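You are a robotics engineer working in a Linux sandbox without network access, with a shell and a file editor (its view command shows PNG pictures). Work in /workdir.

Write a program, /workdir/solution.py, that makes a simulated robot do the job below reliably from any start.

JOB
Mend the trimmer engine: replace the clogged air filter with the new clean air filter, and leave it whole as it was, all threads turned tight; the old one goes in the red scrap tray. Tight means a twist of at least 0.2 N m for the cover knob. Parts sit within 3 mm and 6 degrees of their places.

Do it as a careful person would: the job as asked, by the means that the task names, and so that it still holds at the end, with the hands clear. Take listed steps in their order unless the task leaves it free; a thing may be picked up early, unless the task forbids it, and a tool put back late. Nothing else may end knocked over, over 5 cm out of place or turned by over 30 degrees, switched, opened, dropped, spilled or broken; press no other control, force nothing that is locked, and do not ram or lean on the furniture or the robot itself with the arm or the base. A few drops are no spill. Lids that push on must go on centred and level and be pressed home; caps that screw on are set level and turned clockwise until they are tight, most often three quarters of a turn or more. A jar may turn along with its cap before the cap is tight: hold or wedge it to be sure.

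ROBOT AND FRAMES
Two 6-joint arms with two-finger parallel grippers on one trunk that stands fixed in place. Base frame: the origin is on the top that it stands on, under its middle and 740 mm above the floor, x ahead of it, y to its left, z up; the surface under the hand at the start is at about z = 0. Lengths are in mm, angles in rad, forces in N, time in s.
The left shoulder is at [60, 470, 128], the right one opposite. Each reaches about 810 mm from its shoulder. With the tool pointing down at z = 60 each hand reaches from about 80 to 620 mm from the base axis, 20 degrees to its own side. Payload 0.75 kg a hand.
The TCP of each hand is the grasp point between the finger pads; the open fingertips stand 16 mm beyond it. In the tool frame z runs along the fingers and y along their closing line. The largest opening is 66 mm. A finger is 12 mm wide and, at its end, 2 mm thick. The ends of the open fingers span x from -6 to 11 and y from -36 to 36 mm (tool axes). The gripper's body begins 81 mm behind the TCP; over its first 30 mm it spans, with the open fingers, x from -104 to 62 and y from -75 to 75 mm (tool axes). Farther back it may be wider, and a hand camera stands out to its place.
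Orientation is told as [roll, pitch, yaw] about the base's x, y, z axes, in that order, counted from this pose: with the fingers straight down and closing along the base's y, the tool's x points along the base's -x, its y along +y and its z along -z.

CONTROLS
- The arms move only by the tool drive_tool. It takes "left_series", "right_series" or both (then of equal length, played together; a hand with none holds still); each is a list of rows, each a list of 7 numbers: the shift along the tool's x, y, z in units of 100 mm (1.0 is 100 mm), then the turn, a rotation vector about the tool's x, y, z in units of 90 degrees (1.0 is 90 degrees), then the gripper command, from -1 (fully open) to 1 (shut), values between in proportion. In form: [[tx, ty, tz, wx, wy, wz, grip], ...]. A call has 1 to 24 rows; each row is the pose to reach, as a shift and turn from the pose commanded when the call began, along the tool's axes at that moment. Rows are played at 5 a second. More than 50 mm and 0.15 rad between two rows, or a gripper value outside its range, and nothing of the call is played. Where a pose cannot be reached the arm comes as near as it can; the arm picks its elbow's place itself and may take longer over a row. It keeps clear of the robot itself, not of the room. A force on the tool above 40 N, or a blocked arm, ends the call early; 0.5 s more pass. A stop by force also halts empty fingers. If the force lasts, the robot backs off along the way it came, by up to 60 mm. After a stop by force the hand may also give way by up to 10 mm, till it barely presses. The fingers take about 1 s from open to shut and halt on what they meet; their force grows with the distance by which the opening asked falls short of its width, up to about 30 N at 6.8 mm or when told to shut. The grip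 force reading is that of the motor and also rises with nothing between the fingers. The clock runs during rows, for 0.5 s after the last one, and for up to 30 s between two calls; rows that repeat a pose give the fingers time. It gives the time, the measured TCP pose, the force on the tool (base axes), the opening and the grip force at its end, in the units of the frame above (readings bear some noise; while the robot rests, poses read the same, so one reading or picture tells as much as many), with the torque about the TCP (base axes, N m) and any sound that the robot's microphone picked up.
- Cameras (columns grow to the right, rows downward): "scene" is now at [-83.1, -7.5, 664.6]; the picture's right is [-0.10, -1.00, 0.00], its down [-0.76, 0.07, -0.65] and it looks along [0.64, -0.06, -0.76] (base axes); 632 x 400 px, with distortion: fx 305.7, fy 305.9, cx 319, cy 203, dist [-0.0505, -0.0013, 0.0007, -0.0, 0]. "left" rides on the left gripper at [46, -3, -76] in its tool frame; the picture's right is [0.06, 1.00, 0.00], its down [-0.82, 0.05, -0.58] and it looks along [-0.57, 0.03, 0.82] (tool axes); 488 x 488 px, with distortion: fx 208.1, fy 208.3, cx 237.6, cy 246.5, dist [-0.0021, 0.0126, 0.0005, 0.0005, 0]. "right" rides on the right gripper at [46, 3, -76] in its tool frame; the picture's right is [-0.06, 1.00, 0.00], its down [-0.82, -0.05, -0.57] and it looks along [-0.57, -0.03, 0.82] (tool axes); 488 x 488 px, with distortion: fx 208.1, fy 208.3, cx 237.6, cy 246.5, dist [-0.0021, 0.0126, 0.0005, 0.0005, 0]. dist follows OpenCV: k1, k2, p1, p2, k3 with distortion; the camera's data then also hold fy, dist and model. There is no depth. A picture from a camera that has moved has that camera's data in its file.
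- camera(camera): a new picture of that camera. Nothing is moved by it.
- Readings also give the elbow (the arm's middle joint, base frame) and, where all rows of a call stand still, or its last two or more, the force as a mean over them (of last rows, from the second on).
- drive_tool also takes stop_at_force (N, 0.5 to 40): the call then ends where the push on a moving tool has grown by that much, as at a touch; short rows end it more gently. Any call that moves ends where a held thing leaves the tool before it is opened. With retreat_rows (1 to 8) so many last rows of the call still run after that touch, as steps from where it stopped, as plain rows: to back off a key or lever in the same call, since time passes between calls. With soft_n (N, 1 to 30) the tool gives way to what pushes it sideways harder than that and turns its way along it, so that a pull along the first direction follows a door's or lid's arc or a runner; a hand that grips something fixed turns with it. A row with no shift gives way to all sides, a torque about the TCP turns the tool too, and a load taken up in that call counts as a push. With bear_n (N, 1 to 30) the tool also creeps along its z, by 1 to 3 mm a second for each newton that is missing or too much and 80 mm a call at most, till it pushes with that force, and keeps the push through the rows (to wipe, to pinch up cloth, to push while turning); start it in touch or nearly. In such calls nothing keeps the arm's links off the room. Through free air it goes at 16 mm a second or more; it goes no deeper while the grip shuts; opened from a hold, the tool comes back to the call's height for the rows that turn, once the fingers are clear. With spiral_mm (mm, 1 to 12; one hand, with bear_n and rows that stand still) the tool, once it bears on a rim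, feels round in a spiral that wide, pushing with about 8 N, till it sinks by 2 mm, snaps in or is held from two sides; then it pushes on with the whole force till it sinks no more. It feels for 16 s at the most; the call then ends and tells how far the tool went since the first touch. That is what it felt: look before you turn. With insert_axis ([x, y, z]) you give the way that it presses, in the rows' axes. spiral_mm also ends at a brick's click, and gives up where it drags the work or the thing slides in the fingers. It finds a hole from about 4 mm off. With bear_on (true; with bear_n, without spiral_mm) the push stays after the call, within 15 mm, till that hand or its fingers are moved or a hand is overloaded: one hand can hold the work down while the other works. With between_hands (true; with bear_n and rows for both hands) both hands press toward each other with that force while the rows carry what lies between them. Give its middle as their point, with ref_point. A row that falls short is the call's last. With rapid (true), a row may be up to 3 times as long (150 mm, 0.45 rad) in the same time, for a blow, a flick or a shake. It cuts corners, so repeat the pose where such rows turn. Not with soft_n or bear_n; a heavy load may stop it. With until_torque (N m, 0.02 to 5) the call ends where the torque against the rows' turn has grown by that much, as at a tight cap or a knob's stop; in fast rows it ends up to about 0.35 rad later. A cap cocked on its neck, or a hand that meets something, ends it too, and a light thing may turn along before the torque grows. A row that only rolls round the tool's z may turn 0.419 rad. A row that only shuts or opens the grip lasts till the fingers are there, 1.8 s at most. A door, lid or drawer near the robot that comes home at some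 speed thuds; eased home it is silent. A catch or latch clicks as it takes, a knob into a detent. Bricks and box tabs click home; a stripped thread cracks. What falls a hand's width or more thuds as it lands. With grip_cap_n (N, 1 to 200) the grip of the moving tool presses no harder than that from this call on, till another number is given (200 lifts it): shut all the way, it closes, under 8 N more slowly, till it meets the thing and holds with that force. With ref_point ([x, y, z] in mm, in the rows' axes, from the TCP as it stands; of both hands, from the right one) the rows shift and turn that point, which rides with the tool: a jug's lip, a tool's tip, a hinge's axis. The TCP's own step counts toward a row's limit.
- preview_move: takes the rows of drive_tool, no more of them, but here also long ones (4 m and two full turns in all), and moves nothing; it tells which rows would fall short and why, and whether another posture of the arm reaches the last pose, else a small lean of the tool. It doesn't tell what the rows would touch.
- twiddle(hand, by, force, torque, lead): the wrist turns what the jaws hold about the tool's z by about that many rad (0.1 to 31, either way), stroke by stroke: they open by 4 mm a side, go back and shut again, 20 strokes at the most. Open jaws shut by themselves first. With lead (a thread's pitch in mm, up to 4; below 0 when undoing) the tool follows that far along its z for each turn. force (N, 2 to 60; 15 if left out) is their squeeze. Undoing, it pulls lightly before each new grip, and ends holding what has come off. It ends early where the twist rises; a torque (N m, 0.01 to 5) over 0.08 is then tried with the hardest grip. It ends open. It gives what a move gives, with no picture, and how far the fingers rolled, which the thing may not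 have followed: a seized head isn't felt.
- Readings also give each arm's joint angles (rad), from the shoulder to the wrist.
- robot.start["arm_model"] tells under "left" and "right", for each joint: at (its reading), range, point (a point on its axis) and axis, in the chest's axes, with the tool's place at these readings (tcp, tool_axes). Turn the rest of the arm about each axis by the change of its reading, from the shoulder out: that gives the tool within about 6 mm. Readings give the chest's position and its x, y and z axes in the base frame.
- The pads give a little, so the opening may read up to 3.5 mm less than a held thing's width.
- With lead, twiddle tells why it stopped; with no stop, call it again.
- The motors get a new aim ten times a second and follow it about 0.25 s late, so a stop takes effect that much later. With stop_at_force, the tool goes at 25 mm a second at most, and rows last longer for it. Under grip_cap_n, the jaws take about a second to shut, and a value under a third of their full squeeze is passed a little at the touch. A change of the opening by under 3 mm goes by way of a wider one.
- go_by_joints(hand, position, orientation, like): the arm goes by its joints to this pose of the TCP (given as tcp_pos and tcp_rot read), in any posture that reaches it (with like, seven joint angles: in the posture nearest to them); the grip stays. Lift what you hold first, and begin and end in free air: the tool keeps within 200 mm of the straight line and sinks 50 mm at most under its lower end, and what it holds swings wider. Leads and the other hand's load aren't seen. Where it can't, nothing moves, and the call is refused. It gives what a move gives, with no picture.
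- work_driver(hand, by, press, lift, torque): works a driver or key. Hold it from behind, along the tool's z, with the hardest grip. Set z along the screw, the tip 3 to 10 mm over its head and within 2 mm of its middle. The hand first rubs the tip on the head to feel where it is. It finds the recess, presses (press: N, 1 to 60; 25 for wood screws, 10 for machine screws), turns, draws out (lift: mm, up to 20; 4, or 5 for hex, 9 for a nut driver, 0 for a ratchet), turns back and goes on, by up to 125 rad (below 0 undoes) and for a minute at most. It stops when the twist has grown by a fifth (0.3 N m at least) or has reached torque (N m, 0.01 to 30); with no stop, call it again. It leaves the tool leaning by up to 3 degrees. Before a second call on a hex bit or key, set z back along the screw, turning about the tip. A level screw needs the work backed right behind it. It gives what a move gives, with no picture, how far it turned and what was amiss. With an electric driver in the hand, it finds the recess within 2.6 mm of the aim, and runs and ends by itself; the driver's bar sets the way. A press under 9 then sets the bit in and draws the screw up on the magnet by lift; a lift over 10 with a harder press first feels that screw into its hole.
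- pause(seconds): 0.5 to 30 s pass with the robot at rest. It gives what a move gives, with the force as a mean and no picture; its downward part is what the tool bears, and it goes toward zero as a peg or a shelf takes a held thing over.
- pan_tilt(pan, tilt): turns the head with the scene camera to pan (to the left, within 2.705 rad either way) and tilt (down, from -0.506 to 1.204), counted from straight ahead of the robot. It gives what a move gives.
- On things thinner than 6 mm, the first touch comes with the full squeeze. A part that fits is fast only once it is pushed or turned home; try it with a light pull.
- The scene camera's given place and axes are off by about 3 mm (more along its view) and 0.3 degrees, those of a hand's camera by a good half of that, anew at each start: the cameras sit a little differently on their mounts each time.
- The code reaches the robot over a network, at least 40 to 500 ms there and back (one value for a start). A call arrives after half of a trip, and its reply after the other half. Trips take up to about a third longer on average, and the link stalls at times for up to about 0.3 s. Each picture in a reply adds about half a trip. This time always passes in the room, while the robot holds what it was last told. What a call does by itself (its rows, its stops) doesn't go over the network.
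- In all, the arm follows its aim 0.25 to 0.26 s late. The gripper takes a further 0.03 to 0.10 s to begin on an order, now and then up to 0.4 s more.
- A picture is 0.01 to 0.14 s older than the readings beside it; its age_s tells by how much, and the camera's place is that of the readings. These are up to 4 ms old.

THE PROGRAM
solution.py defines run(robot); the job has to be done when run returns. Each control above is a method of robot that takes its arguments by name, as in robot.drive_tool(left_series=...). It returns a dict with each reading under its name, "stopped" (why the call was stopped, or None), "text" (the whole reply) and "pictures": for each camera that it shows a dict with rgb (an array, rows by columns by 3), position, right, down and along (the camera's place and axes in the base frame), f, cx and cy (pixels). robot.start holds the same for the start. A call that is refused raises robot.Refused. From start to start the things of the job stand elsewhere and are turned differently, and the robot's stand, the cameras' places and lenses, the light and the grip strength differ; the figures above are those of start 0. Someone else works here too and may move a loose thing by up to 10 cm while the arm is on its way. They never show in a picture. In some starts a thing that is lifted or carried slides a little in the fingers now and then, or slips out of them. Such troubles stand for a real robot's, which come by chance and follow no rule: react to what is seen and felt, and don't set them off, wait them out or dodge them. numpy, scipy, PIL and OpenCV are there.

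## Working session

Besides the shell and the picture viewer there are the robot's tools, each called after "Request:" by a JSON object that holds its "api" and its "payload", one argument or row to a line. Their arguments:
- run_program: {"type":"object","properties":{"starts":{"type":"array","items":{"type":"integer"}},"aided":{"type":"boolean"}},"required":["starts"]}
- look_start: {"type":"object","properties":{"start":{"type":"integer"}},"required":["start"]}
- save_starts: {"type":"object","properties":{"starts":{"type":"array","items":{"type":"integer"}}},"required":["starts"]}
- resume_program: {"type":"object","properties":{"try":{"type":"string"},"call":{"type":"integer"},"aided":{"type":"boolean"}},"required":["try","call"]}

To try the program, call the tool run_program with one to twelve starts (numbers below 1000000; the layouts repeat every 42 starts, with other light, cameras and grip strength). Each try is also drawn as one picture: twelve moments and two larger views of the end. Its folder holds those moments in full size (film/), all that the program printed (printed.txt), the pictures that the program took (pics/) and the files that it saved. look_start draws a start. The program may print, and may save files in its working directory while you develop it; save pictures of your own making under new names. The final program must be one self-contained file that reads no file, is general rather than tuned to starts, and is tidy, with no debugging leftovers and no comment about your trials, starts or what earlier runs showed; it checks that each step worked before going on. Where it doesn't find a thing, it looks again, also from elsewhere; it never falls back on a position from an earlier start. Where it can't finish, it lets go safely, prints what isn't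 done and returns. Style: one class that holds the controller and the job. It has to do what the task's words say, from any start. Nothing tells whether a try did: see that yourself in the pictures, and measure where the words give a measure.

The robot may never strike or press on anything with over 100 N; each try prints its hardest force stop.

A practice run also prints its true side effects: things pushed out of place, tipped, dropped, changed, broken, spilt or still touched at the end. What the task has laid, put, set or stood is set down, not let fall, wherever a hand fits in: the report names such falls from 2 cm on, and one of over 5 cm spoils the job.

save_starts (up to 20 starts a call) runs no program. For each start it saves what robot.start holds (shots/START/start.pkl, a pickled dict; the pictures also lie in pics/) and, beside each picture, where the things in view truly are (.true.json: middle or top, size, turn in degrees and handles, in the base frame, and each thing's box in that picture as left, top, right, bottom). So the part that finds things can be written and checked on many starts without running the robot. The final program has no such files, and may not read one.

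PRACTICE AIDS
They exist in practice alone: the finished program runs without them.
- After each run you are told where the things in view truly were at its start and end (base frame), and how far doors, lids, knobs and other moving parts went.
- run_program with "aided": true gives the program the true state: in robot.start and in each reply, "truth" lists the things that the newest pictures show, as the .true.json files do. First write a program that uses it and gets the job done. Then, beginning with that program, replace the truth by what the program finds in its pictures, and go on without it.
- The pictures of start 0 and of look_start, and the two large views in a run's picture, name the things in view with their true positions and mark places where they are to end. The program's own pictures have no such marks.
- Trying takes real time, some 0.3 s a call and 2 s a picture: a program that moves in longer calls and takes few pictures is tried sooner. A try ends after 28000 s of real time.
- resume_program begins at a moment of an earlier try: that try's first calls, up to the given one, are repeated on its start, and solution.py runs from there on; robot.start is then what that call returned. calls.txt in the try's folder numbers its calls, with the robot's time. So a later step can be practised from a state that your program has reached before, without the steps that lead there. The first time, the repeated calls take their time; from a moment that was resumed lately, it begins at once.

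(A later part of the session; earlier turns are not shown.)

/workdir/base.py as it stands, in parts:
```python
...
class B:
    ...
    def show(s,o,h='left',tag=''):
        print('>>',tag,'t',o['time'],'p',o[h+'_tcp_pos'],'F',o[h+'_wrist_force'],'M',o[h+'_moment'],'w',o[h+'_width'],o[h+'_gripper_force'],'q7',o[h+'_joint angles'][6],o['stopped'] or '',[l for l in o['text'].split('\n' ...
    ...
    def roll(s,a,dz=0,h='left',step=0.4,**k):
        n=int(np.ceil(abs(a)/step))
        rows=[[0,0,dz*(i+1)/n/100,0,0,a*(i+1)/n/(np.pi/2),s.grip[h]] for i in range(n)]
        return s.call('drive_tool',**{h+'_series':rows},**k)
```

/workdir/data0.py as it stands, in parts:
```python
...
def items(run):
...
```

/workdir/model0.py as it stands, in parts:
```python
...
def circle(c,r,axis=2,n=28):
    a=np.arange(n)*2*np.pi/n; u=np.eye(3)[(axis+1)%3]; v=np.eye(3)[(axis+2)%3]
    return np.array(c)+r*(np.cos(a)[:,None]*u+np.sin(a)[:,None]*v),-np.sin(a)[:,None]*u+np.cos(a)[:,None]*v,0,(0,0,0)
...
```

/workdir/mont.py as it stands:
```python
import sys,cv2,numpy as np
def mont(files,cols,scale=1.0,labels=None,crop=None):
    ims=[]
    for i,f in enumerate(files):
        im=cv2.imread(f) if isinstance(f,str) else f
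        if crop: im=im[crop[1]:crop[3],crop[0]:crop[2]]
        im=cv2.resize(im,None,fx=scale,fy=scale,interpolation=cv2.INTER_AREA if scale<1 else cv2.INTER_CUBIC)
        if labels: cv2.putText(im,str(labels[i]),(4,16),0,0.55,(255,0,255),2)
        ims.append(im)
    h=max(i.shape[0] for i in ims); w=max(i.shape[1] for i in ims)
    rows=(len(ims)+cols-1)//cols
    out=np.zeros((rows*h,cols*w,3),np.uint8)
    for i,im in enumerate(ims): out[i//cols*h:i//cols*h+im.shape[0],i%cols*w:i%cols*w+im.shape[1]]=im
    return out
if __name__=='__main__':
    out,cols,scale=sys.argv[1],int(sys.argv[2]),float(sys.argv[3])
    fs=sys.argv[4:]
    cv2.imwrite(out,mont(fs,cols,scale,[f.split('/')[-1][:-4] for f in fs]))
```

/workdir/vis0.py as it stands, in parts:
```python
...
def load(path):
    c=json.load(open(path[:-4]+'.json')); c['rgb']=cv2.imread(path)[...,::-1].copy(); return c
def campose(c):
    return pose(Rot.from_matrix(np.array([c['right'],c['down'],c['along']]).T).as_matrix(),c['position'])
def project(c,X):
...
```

View /workdir/v/a.png

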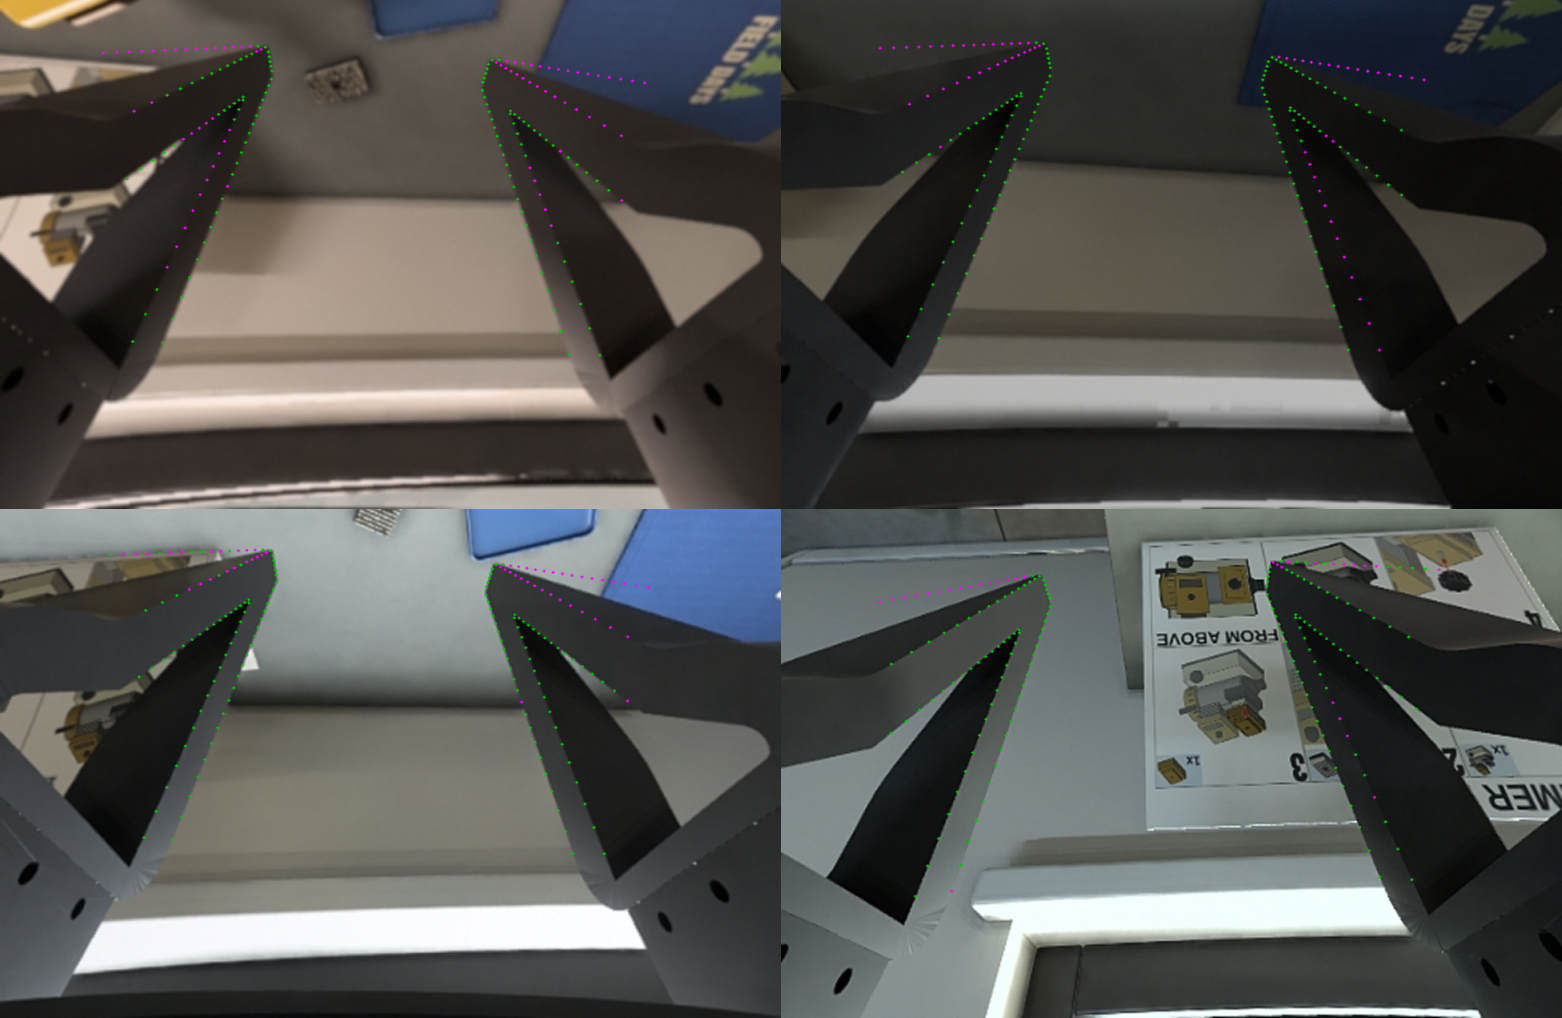

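```bash
cd /workdir; cat > vis1.py <<'E'
import cv2
import numpy as np
from scipy.spatial.transform import Rotation

EX, EY, EZ = np.eye(3)


def turn(vector):
    return Rotation.from_rotvec(vector).as_matrix()


def pose(rotation=np.eye(3), position=(0, 0, 0)):
    out = np.eye(4)
    out[:3, :3], out[:3, 3] = rotation, position
    return out


def upright(x, y, z, yaw=0.0):
    return pose(turn(yaw * EZ), (x, y, z))


def inverse(frame):
    return pose(frame[:3, :3].T, -frame[:3, :3].T @ frame[:3, 3])


def carry(frame, points):
    return np.asarray(points, float) @ frame[:3, :3].T + frame[:3, 3]


def nudge(twist):
    return pose(turn(twist[3:]), twist[:3])


def twist_of(frame):
    return np.r_[frame[:3, 3], Rotation.from_matrix(frame[:3, :3]).as_rotvec()]


def edge_rows(points, face_a, face_b, radius=0.0, crease=False):
    """Edge samples: the point, the normals of the two faces, the rounding, seen as a crease."""
    rows = np.zeros((len(points), 11))
    rows[:, :3], rows[:, 3:6], rows[:, 6:9] = points, face_a, face_b
    rows[:, 9], rows[:, 10] = radius, crease
    return rows


def between(start, end, step):
    start, end = np.array(start, float), np.array(end, float)
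    count = max(2, int(np.linalg.norm(end - start) / step + 0.37))
    return start + (np.arange(count)[:, None] + 0.5) / count * (end - start)


def block(low, high, radius=0.0, crease=False, step=4.5, axes=(0, 1, 2), bottom=True):
    """The edges of a box, rounded by radius."""
    rows = []
    for along in axes:
        a, b = (along + 1) % 3, (along + 2) % 3
        for sa in (-1, 1):
            for sb in (-1, 1):
                na, nb = sa * np.eye(3)[a], sb * np.eye(3)[b]
                if not bottom and (na + nb)[2] < 0:
                    continue
                start = np.where(na + nb > 0, np.subtract(high, radius), np.add(low, radius))
                end = start.copy()
                end[along] = high[along] - radius
                rows.append(edge_rows(between(start, end, step), na, nb, radius, crease))
    return np.vstack(rows)


def rim(centre, radius, face, count=24, crease=False):
    """The round edge of a flat face with this normal."""
    u = np.roll(np.abs(face), 1)
    angles = 2 * np.pi * (np.arange(count)[:, None] + 0.5) / count
    out = np.cos(angles) * u + np.sin(angles) * np.cross(face, u)
    return edge_rows(np.array(centre) + radius * out, face, out, crease=crease)


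def rod(start, end, radius, step=4.5):
    """The outline of a cylinder that lies along one of the axes."""
    along = int(np.argmax(np.abs(np.subtract(end, start))))
    a, b = np.eye(3)[(along + 1) % 3], np.eye(3)[(along + 2) % 3]
    points = between(start, end, step)
    return np.vstack([edge_rows(points, sa * a, sb * b, radius) for sa in (-1, 1) for sb in (-1, 1)])


def mark(start, end, face, step=4.0):
    """A line drawn on a flat face."""
    side = np.cross(np.subtract(end, start), face)
    return edge_rows(between(start, end, step), face, side / np.linalg.norm(side), crease=2)


def camera_pose(picture):
    axes = np.array([picture["right"], picture["down"], picture["along"]], float).T
    return pose(Rotation.from_matrix(axes).as_matrix(), picture["position"])


def project(picture, points):
    """Pixels of points that are given in the camera's frame."""
    depth = np.maximum(points[..., 2], 1.0)
    x, y = points[..., 0] / depth, points[..., 1] / depth
    k1, k2, p1, p2, k3 = picture["dist"]
    r2 = np.minimum(x * x + y * y, 3.0)
    gain = 1 + r2 * (k1 + r2 * (k2 + r2 * k3))
    u = x * gain + 2 * p1 * x * y + p2 * (r2 + 2 * x * x)
    v = y * gain + p1 * (r2 + 2 * y * y) + 2 * p2 * x * y
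    return np.stack([picture["cx"] + picture["f"] * u, picture["cy"] + picture["fy"] * v], -1)


def outline(edges, eye):
    """Where the edges show from this eye: points, their tangents, and which of them show."""
    points, a, b, radius, crease = edges[:, :3], edges[:, 3:6], edges[:, 6:9], edges[:, 9:10], edges[:, 10]
    tangent = np.cross(a, b)
    view = eye - points
    view -= tangent * np.sum(view * tangent, 1, keepdims=True)
    distance = np.linalg.norm(view, axis=1, keepdims=True)
    view /= distance
    normal = np.cross(tangent, view)
    normal *= np.where(np.sum(normal * (a + b), 1, keepdims=True) < 0, -1, 1)
    sine = np.minimum(radius / distance, 0.9)
    normal = normal * np.sqrt(1 - sine ** 2) + view * sine
    shows = (np.sum(normal * a, 1) >= 0) & (np.sum(normal * b, 1) >= 0)
    facing_a, facing_b = np.sum(view * a, 1), np.sum(view * b, 1)
    shows |= (crease == 1) & (np.minimum(facing_a, facing_b) > 0.12)
    shows = np.where(crease == 2, facing_a > 0.1, shows)
    return points + radius * normal, tangent, shows


def hidden(points, eye, solids):
    """Which points lie behind one of these boxes."""
    if len(solids) == 0:
        return np.zeros(len(points), bool)
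    way = eye - points
    way = np.where(np.abs(way) < 1e-9, 1e-9, way)
    a = (solids[:, None, 0] + 0.05 - points) / way
    b = (solids[:, None, 1] - 0.05 - points) / way
    enter, leave = np.minimum(a, b).max(2), np.maximum(a, b).min(2)
    return ((enter < leave) & (leave > 1e-3) & (enter < 1)).any(0)


def steps_across(image, pixels, normals, reach):
    """Offsets and strengths of the four clearest colour steps along each normal."""
    span = np.arange(-reach - 1, reach + 1.01, 0.5)
    sideways = np.c_[-normals[:, 1], normals[:, 0]]
    profile = 0
    for shift in (-1.5, 0, 1.5):
        at = ((pixels + shift * sideways)[:, None] + span[:, None] * normals[:, None]).astype(np.float32)
        profile = profile + cv2.remap(image, at[..., 0], at[..., 1], cv2.INTER_CUBIC,
                                      borderMode=cv2.BORDER_REPLICATE) / 3
    slope = np.linalg.norm(profile[:, 2:] - profile[:, :-2], axis=2)
    before, here, after = slope[:, :-2], slope[:, 1:-1], slope[:, 2:]
    strongest = cv2.dilate(slope, np.ones((1, 11), np.uint8))[:, 1:-1]
    peaks = np.where((here >= before) & (here > after) & (here > 0.5 * strongest), here, 0)
    offsets = span[2:-2] + 0.25 * (before - after) / np.minimum(before - 2 * here + after, -1e-6)
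    best = np.argsort(-peaks, 1)[:, :4]
    return np.take_along_axis(offsets, best, 1), np.take_along_axis(peaks, best, 1)


def sight(picture, shape, in_camera, mask):
    """The visible edge samples of a shape: their numbers, points, pixels and normals."""
    edges, solids = shape
    eye = inverse(in_camera)[:3, 3]
    points, tangent, shows = outline(edges, eye)
    seen = carry(in_camera, points)
    pixels = project(picture, seen)
    height, width = picture["rgb"].shape[:2]
    shows &= (seen[:, 2] > 20) & (pixels > 3).all(1) & (pixels < (width - 4, height - 4)).all(1)
    index = np.flatnonzero(shows)
    if mask is not None:
        index = index[mask[pixels[index, 1].astype(int), pixels[index, 0].astype(int)] == 0]
    index = index[~hidden(points[index], eye, solids)]
    along = project(picture, carry(in_camera, points[index] + 0.5 * tangent[index])) - pixels[index]
    length = np.linalg.norm(along, axis=1, keepdims=True) + 1e-9
    keep = length[:, 0] * seen[index, 2] > 0.12 * picture["f"]
    index = index[keep]
    return index, points[index], pixels[index], (along[:, ::-1] * (-1, 1) / length)[keep]


def fit_edges(picture, shape, prior, spread, mask=None, start=None, widths=(5, 3, 2, 1.3, 0.9, 0.7)):
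    """Lays a shape's edges onto the picture.

    prior is its expected pose in the camera's frame and spread the covariance of a twist
    from there. Gives the pose, the share of edge samples that found a step, their number,
    and the information matrix and vector that the picture adds about the twist.
    """
    image = picture["rgb"].astype(np.float32)
    stiffness = np.linalg.inv(spread)
    twist = np.zeros(6) if start is None else twist_of(inverse(prior) @ start)
    for width in widths:
        index, points, pixels, normals = sight(picture, shape, prior @ nudge(twist), mask)
        if len(index) < 8:
            return prior, 0.0, 0, np.zeros((6, 6)), np.zeros(6)
        offsets, strengths = steps_across(image, pixels, normals, int(2 * width + 2))
        slopes = np.stack([np.sum((project(picture, carry(prior @ nudge(twist + e), points)) - pixels)
                                  * normals, 1) / e.max() for e in np.diag([0.1] * 3 + [1e-3] * 3)], 1)
        clear = strengths ** 2 / (strengths ** 2 + 10.0 ** 2)
        change = np.zeros(6)
        for _ in range(4):
            misses = offsets - (slopes @ change)[:, None]
            weights = clear * np.exp(-misses ** 2 / (2 * width ** 2))
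            weights /= (weights.sum(1, keepdims=True) + 0.15) * (2 * width) ** 2
            info = slopes.T @ (slopes * weights.sum(1)[:, None])
            pull = slopes.T @ (weights * offsets).sum(1) + info @ twist
            change = np.linalg.solve(info + stiffness, pull) - twist
        twist = twist + change
    support = (clear * np.exp(-misses ** 2 / 2)).max(1).mean()
    return prior @ nudge(twist), support, len(index), info, pull
E
cat > dev.py <<'E'
from vis1 import *; import pickle,glob,json
from mont import mont
R0=np.diag([-1.,1.,-1.])
def rpy(r,p,y): return Rotation.from_euler('xyz',[r,p,y]).as_matrix()@R0
def draw(c,shape,T,s=2,mask=None,im=None):
    if im is None: im=cv2.resize(c['rgb'][...,::-1],None,fx=s,fy=s,interpolation=cv2.INTER_CUBIC)
    i,X,uv,n=sight(c,shape,T,mask)
    if len(i)==0: return im
    off,g=steps_across(c['rgb'].astype(np.float32),uv,n,3)
    good=((np.abs(off)<1)&(g>6)).any(1)
    for p,k in zip(uv,good): cv2.circle(im,tuple(((p+.5)*s*8-4).astype(int)),int(8*1.3),(0,200,0) if k else (255,0,255),-1,cv2.LINE_AA,3)
    return im
def mount(side):
    s=1 if side=='left' else -1
    return pose(Rotation.from_matrix(np.array([[0.0597*s,0.9982,0],[-.8167,.0489*s,-.575],[-.574,.0344*s,.8181]]).T).as_matrix(),(46.4,-2.9*s,-76.5))
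def bundle(V,build,par,prior,sigs=(3,3,2,2,2,1.3,1.3,1.3,.9,.9,.7,.7,.7),pcov=None):
    keys=list(par); P0=dict(par); par=dict(par); pr=np.array([prior.get(k,4) for k in keys])
    for sg in sigs:
        S=np.diag(1/pr**2); b=-S@np.array([par[k]-P0[k] for k in keys]); keep=[]; Ms={}
        for c in V:
            if c['state'] not in Ms: Ms[c['state']]=[build(par,c['state'])]+[build({**par,k:par[k]+.002},c['state']) for k in keys]
            sh=Ms[c['state']][0]; T=c['T']; eye=inverse(T)[:3,3]
            i,X,uv,n=sight(c,sh,T,c['mask']); off,g=steps_across(c['rgb'].astype(np.float32),uv,n,int(2*sg+2))
            J=np.stack([np.sum((project(c,carry(T@nudge(e),X))-uv)*n,1)/e.max() for e in np.diag([.1]*3+[1e-3]*3)],1)
            Jp=np.stack([np.sum((project(c,carry(T,outline(m[0][i],eye)[0]))-uv)*n,1)/.002 if len(m[0])==len(sh[0]) else np.zeros(len(i)) for m in Ms[c['state']][1:]],1)
            w0=g**2/(g**2+10**2); w=w0*np.exp(-off**2/(2*sg*sg)); w/=w.sum(1,keepdims=True)+.15; ws=w.sum(1)[:,None]; r=(w*off).sum(1)
            A=J.T@(J*ws); jr=J.T@r
            if 'cov' in c: Pi=np.linalg.inv(c['cov']); A=A+Pi; jr=jr-Pi@twist_of(inverse(c['T0'])@T)
            else: A=A+np.diag([.01]*3+[400]*3)
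            Bm=J.T@(Jp*ws); Ai=np.linalg.inv(A)
            S=S+Jp.T@(Jp*ws)-Bm.T@Ai@Bm; b=b+Jp.T@r-Bm.T@Ai@jr; keep.append((Ai,Bm,jr)); c['s']=(w0*np.exp(-off**2/2)).max(1).mean()
        d=np.linalg.solve(S,b)*1.25
        for k,x in zip(keys,d): par[k]+=x
        for c,(Ai,Bm,jr) in zip(V,keep): c['T']=c['T']@nudge(Ai@(jr*1.25-Bm@d))
    sd=np.sqrt(np.diag(np.linalg.inv(S)))
    print(' '.join(f'{k}={par[k]:.1f}({s:.1f})' for k,s in zip(keys,sd))); print('support',np.mean([c['s'] for c in V]).round(3),np.sort([c['s'] for c in V])[:8].round(2))
    return {k:float(v) for k,v in par.items()}
E
cat > model1.py <<'E'
from dev import *
PAR=dict(lx0=70.7,lx1=118.3,ly0=-16.5,ly1=3.4,lz=184.0, sx0=58,sx1=132,sy0=-28.6,sy1=70,sz0=164,sz=183.8,sr=7,
 cx=101,cy=-65,cz=66,cz0=50,cr=16.5, hy=-42.2,hz=136,hr=6.8, px0=-37,px1=143,py0=-64,py1=75,pz=6,
 tx0=-35.8,tx1=141,ty0=-66.4,ty1=79.8,tz0=4,tz=54,tr=18, ky=5.6,kz=92.7,kr=39.7, ax=-64.6,ar=13.6,
 ox=30.4,oy=47.6,oz=138,orr=1.5,oz0=111, vx=30,vy=47,ct=165,rx=20.1,ry=36.3,rz=176,sd=3)
Z=150
def engine(p,state):
    globals().update(p)
    q=[(lx0,ly0,lz),(lx1,ly0,lz),(lx1,ly1,lz),(lx0,ly1,lz)]
    it=[mark(q[i],q[(i+1)%4],EZ) for i in range(4)]
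    it+=[block((sx0,sy0,sz0),(sx1,sy1,sz),sr,axes=(0,1))]; bx=[((sx0+2.5,sy0+2.5,sz0+2.5),(sx1-2.5,sy1-2.5,sz-2.5)),((sx0+2,sy0,110),(sx1,sy1+6,sz0-1))]
    it+=[rim((cx,cy,cz),cr,EZ),rim((cx,cy,cz0),cr,-EZ),rod((cx,cy,cz0),(cx,cy,cz),cr)]; bx+=[((cx-cr*.7,cy-cr*.7,30),(cx+cr*.7,cy+cr*.7,cz-.5))]
    it+=[rod((126,hy,hz),(164,hy,hz),hr)]
    it+=[block((px0,py0,0),(px1,py1,pz),step=8,axes=(0,1),bottom=False)]
    it+=[block((tx0,ty0,tz0),(tx1,ty1,tz),tr,step=6,axes=(0,1))]
    bx+=[((tx0+1,ty0+1,tz0+tr),(tx1-1,ty1-1,tz-tr)),((tx0+6,ty0+6,pz+1),(tx1-6,ty1-6,tz-6))]
    it+=[rod((20,ky,kz),(115,ky,kz),kr,5)]; bx+=[((-25,ky-kr*.7,kz-kr*.7),(160,ky+kr*.7,kz+kr*.7)),((-25,ky-kr*.95,kz-kr*.25),(160,ky+kr*.95,kz+kr*.25)),((125,ky-52,kz-25),(160,ky+52,kz+25))]
    it+=[rod((ax,ky,kz),(ax+17,ky,kz),ar),rim((ax,ky,kz),ar,-EX,20)]; bx+=[((ax+.5,ky-ar*.7,kz-ar*.7),(-20,ky+ar*.7,kz+ar*.7)),((-40,ky-22,kz-20),(-20,ky+22,kz+20))]
    h=block((-ox,-oy,oz0),(ox,oy,oz),orr,axes=(0,1)); bx+=[((-ox+.8,-oy+.8,oz0+.8),(ox-.8,oy-.8,oz-.8))]
    if state in('knob','cover'):
        it+=[h[h[:,2]<125],block((-vx,-vy,138),(vx,vy,ct),crease=True,step=4),block((-rx,-ry,ct),(rx,ry,rz),crease=True,step=4,axes=(0,1),bottom=False)]
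        bx+=[((-vx,-vy,138),(vx,vy,ct)),((-rx,-ry,160),(rx,ry,rz))]
        if state=='knob': bx+=[((-15,-15,176),(15,15,196))]
    else:
        it+=[h,rod((0,0,162),(0,0,186),sd)]
        if state=='filter': bx+=[((-23,-38,138),(23,38,160.5))]
    e=np.vstack(it); e[:,2]-=Z
    return e,np.array(bx,float)-[0,0,Z]
FP=dict(ax=8.58,az=15.25,bx=-1.58,bz=16.39,cx=-13.67,px=4.35,pz=-6,qx=-5.77,rx=15.33,sx=22.29,dx=0,dy=0,dz=0)
def fingers(p,st):
    w,side=st; it=[]; k=1 if side=='left' else -1
    for s in(1,-1):
        o=np.array([p['dx']*s*k,s*w/2+p['dy']*k,p['dz']*s*k])
        A=o+(p['ax'],0,p['az']); B=o+(p['bx'],0,p['bz']); Pp=o+(p['px'],0,p['pz'])
        for a,b,st in ((A,B,2),(B,o+(p['cx'],0,-55),3.3),(Pp,o+(p['qx'],0,-58),3.3),(Pp,o+(p['rx'],0,-47),3.3),(A,o+(p['sx'],0,-42),4)): it.append(mark(a,b,-s*EY,st))
    return np.vstack(it),np.zeros((0,2,3))
def finger_mask(c,M,width,held=None):
    m=np.zeros(c['rgb'].shape[:2],np.uint8); Ti=inverse(M)
    for s in (1,-1):
        a,b,d=project(c,carry(Ti,[(10,s*(width/2-1.5),17),(-3,s*(width/2-2),17),(10,s*(width/2+20),17)]))
        h=(d-a)/np.linalg.norm(d-a); v=np.array([-h[1],h[0]])*s
        cv2.fillPoly(m,[np.int32([a,b,b+300*v+75*h,b+300*v+400*h,a+400*h+55*v])],1)
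    if held is not None:
        lo,hi=held; X=[(x,y,z) for x in(lo[0],hi[0]) for y in(lo[1],hi[1]) for z in(lo[2],hi[2])]
        cv2.fillConvexPoly(m,cv2.convexHull(np.int32(project(c,carry(Ti,X)))),1)
    return m
FCOV=np.diag([3,3,3,.003,.003,.003])**2
def fit_mount(c,side,w,par=None):
    T0=inverse(mount(side)); sh=fingers(par or FP,(w,side))
    return max((fit_edges(c,sh,T0,FCOV,start=T0@nudge(np.r_[np.array([-.57,0,.82])*k*3,0,0,0]),widths=(4,3,2,1.3,.8)) for k in range(-2,3)),key=lambda r:r[1])
E
cat > fing3.py <<'E'
from model1 import *
V=[]
for s in range(44):
    d=pickle.load(open(f'shots/{s}/start.pkl','rb'))
    for side in('left','right'):
        c=dict(d['pictures'][side]); c['side']=side; c['state']=(66,side); c['mask']=None; c['T0']=inverse(mount(side)); c['cov']=FCOV; c['T']=fit_mount(c,side,66)[0]; V.append(c)
par=bundle(V,fingers,FP,{},(2,1.3,1,.8,.7,.7)); print({k:round(v,2) for k,v in par.items()})
for side in('left','right'):
    X=np.array([twist_of(inverse(mount(side))@inverse(c['T'])) for c in V if c['side']==side]); X[:,3:]*=57.3; print(side,X.mean(0).round(2),X.std(0).round(2))
E
time python3 fing3.py
```

```text
ax=8.7(0.3) az=15.7(0.3) bx=-1.6(0.3) bz=15.9(0.3) cx=-13.6(0.3) px=4.4(0.3) pz=-6.1(0.3) qx=-5.7(0.3) rx=15.3(0.3) sx=22.2(0.3) dx=-0.2(0.0) dy=-0.1(0.3) dz=0.3(0.1)
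support 0.753 [0.57 0.59 0.6  0.64 0.64 0.65 0.65 0.65]
{'ax': 8.68, 'az': 15.73, 'bx': -1.63, 'bz': 15.9, 'cx': -13.63, 'px': 4.37, 'pz': -6.06, 'qx': -5.73, 'rx': 15.34, 'sx': 22.22, 'dx': -0.22, 'dy': -0.13, 'dz': 0.29}
left [ 0.39  0.08  0.   -0.   -0.13 -0.08] [0.89 0.8  2.18 0.11 0.11 0.08]
right [-0.17 -0.02  0.    0.03  0.21  0.16] [0.72 0.96 1.56 0.1  0.08 0.09]
real	0m5.936s
user	0m5.899s
sys	0m0.117s
```

```bash
cd /workdir; ls; echo; cat vis1.py
```

```text
V.pkl
V2.pkl
ba0.py
ba1.py
ba2.py
base.py
data0.py
dev.py
exp1.py
exp2.py
exp3.py
exp4.py
fing.py
fing2.py
fing3.py
kin.py
model0.py
model1.py
mont.py
par.pkl
pics
poses0.pkl
runs
shots
solution.py
start0
t1.py
t2.py
tab.py
v
vis0.py
vis1.py
zoom.py

import cv2
import numpy as np
from scipy.spatial.transform import Rotation

EX, EY, EZ = np.eye(3)


def turn(vector):
    return Rotation.from_rotvec(vector).as_matrix()


def pose(rotation=np.eye(3), position=(0, 0, 0)):
    out = np.eye(4)
    out[:3, :3], out[:3, 3] = rotation, position
    return out


def upright(x, y, z, yaw=0.0):
    return pose(turn(yaw * EZ), (x, y, z))


def inverse(frame):
    return pose(frame[:3, :3].T, -frame[:3, :3].T @ frame[:3, 3])


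def carry(frame, points):
    return np.asarray(points, float) @ frame[:3, :3].T + frame[:3, 3]


def nudge(twist):
    return pose(turn(twist[3:]), twist[:3])


def twist_of(frame):
    return np.r_[frame[:3, 3], Rotation.from_matrix(frame[:3, :3]).as_rotvec()]


def edge_rows(points, face_a, face_b, radius=0.0, crease=False):
    """Edge samples: the point, the normals of the two faces, the rounding, seen as a crease."""
    rows = np.zeros((len(points), 11))
    rows[:, :3], rows[:, 3:6], rows[:, 6:9] = points, face_a, face_b
    rows[:, 9], rows[:, 10] = radius, crease
    return rows


def between(start, end, step):
    start, end = np.array(start, float), np.array(end, float)
    count = max(2, int(np.linalg.norm(end - start) / step + 0.37))
    return start + (np.arange(count)[:, None] + 0.5) / count * (end - start)


def block(low, high, radius=0.0, crease=False, step=4.5, axes=(0, 1, 2), bottom=True):
    """The edges of a box, rounded by radius."""
    rows = []
    for along in axes:
        a, b = (along + 1) % 3, (along + 2) % 3
        for sa in (-1, 1):
            for sb in (-1, 1):
                na, nb = sa * np.eye(3)[a], sb * np.eye(3)[b]
                if not bottom and (na + nb)[2] < 0:
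                    continue
                start = np.where(na + nb > 0, np.subtract(high, radius), np.add(low, radius))
                end = start.copy()
                end[along] = high[along] - radius
                rows.append(edge_rows(between(start, end, step), na, nb, radius, crease))
    return np.vstack(rows)


def rim(centre, radius, face, count=24, crease=False):
    """The round edge of a flat face with this normal."""
    u = np.roll(np.abs(face), 1)
    angles = 2 * np.pi * (np.arange(count)[:, None] + 0.5) / count
    out = np.cos(angles) * u + np.sin(angles) * np.cross(face, u)
    return edge_rows(np.array(centre) + radius * out, face, out, crease=crease)


def rod(start, end, radius, step=4.5):
    """The outline of a cylinder that lies along one of the axes."""
    along = int(np.argmax(np.abs(np.subtract(end, start))))
    a, b = np.eye(3)[(along + 1) % 3], np.eye(3)[(along + 2) % 3]
    points = between(start, end, step)
    return np.vstack([edge_rows(points, sa * a, sb * b, radius) for sa in (-1, 1) for sb in (-1, 1)])


def mark(start, end, face, step=4.0):
    """A line drawn on a flat face."""
    side = np.cross(np.subtract(end, start), face)
    return edge_rows(between(start, end, step), face, side / np.linalg.norm(side), crease=2)


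def camera_pose(picture):
    axes = np.array([picture["right"], picture["down"], picture["along"]], float).T
    return pose(Rotation.from_matrix(axes).as_matrix(), picture["position"])


def project(picture, points):
    """Pixels of points that are given in the camera's frame."""
    depth = np.maximum(points[..., 2], 1.0)
    x, y = points[..., 0] / depth, points[..., 1] / depth
    k1, k2, p1, p2, k3 = picture["dist"]
    r2 = np.minimum(x * x + y * y, 3.0)
    gain = 1 + r2 * (k1 + r2 * (k2 + r2 * k3))
    u = x * gain + 2 * p1 * x * y + p2 * (r2 + 2 * x * x)
    v = y * gain + p1 * (r2 + 2 * y * y) + 2 * p2 * x * y
    return np.stack([picture["cx"] + picture["f"] * u, picture["cy"] + picture["fy"] * v], -1)


def outline(edges, eye):
    """Where the edges show from this eye: points, their tangents, and which of them show."""
    points, a, b, radius, crease = edges[:, :3], edges[:, 3:6], edges[:, 6:9], edges[:, 9:10], edges[:, 10]
    tangent = np.cross(a, b)
    view = eye - points
    view -= tangent * np.sum(view * tangent, 1, keepdims=True)
    distance = np.linalg.norm(view, axis=1, keepdims=True)
    view /= distance
    normal = np.cross(tangent, view)
    normal *= np.where(np.sum(normal * (a + b), 1, keepdims=True) < 0, -1, 1)
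    sine = np.minimum(radius / distance, 0.9)
    normal = normal * np.sqrt(1 - sine ** 2) + view * sine
    shows = (np.sum(normal * a, 1) >= 0) & (np.sum(normal * b, 1) >= 0)
    facing_a, facing_b = np.sum(view * a, 1), np.sum(view * b, 1)
    shows |= (crease == 1) & (np.minimum(facing_a, facing_b) > 0.12)
    shows = np.where(crease == 2, facing_a > 0.1, shows)
    return points + radius * normal, tangent, shows


def hidden(points, eye, solids):
    """Which points lie behind one of these boxes."""
    if len(solids) == 0:
        return np.zeros(len(points), bool)
    way = eye - points
    way = np.where(np.abs(way) < 1e-9, 1e-9, way)
    a = (solids[:, None, 0] + 0.05 - points) / way
    b = (solids[:, None, 1] - 0.05 - points) / way
    enter, leave = np.minimum(a, b).max(2), np.maximum(a, b).min(2)
    return ((enter < leave) & (leave > 1e-3) & (enter < 1)).any(0)


def steps_across(image, pixels, normals, reach):
    """Offsets and strengths of the four clearest colour steps along each normal."""
    span = np.arange(-reach - 1, reach + 1.01, 0.5)
    sideways = np.c_[-normals[:, 1], normals[:, 0]]
    profile = 0
    for shift in (-1.5, 0, 1.5):
        at = ((pixels + shift * sideways)[:, None] + span[:, None] * normals[:, None]).astype(np.float32)
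        profile = profile + cv2.remap(image, at[..., 0], at[..., 1], cv2.INTER_CUBIC,
                                      borderMode=cv2.BORDER_REPLICATE) / 3
    slope = np.linalg.norm(profile[:, 2:] - profile[:, :-2], axis=2)
    before, here, after = slope[:, :-2], slope[:, 1:-1], slope[:, 2:]
    strongest = cv2.dilate(slope, np.ones((1, 11), np.uint8))[:, 1:-1]
    peaks = np.where((here >= before) & (here > after) & (here > 0.5 * strongest), here, 0)
    offsets = span[2:-2] + 0.25 * (before - after) / np.minimum(before - 2 * here + after, -1e-6)
    best = np.argsort(-peaks, 1)[:, :4]
    return np.take_along_axis(offsets, best, 1), np.take_along_axis(peaks, best, 1)


def sight(picture, shape, in_camera, mask):
    """The visible edge samples of a shape: their numbers, points, pixels and normals."""
    edges, solids = shape
    eye = inverse(in_camera)[:3, 3]
    points, tangent, shows = outline(edges, eye)
    seen = carry(in_camera, points)
    pixels = project(picture, seen)
    height, width = picture["rgb"].shape[:2]
    shows &= (seen[:, 2] > 20) & (pixels > 3).all(1) & (pixels < (width - 4, height - 4)).all(1)
    index = np.flatnonzero(shows)
    if mask is not None:
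        index = index[mask[pixels[index, 1].astype(int), pixels[index, 0].astype(int)] == 0]
    index = index[~hidden(points[index], eye, solids)]
    along = project(picture, carry(in_camera, points[index] + 0.5 * tangent[index])) - pixels[index]
    length = np.linalg.norm(along, axis=1, keepdims=True) + 1e-9
    keep = length[:, 0] * seen[index, 2] > 0.12 * picture["f"]
    index = index[keep]
    return index, points[index], pixels[index], (along[:, ::-1] * (-1, 1) / length)[keep]


def fit_edges(picture, shape, prior, spread, mask=None, start=None, widths=(5, 3, 2, 1.3, 0.9, 0.7)):
    """Lays a shape's edges onto the picture.

    prior is its expected pose in the camera's frame and spread the covariance of a twist
    from there. Gives the pose, the share of edge samples that found a step, their number,
    and the information matrix and vector that the picture adds about the twist.
    """
    image = picture["rgb"].astype(np.float32)
    stiffness = np.linalg.inv(spread)
    twist = np.zeros(6) if start is None else twist_of(inverse(prior) @ start)
    for width in widths:
        index, points, pixels, normals = sight(picture, shape, prior @ nudge(twist), mask)
        if len(index) < 8:
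            return prior, 0.0, 0, np.zeros((6, 6)), np.zeros(6)
        offsets, strengths = steps_across(image, pixels, normals, int(2 * width + 2))
        slopes = np.stack([np.sum((project(picture, carry(prior @ nudge(twist + e), points)) - pixels)
                                  * normals, 1) / e.max() for e in np.diag([0.1] * 3 + [1e-3] * 3)], 1)
        clear = strengths ** 2 / (strengths ** 2 + 10.0 ** 2)
        change = np.zeros(6)
        for _ in range(4):
            misses = offsets - (slopes @ change)[:, None]
            weights = clear * np.exp(-misses ** 2 / (2 * width ** 2))
            weights /= (weights.sum(1, keepdims=True) + 0.15) * (2 * width) ** 2
            info = slopes.T @ (slopes * weights.sum(1)[:, None])
            pull = slopes.T @ (weights * offsets).sum(1) + info @ twist
            change = np.linalg.solve(info + stiffness, pull) - twist
        twist = twist + change
    support = (clear * np.exp(-misses ** 2 / 2)).max(1).mean()
    return prior @ nudge(twist), support, len(index), info, pull
```

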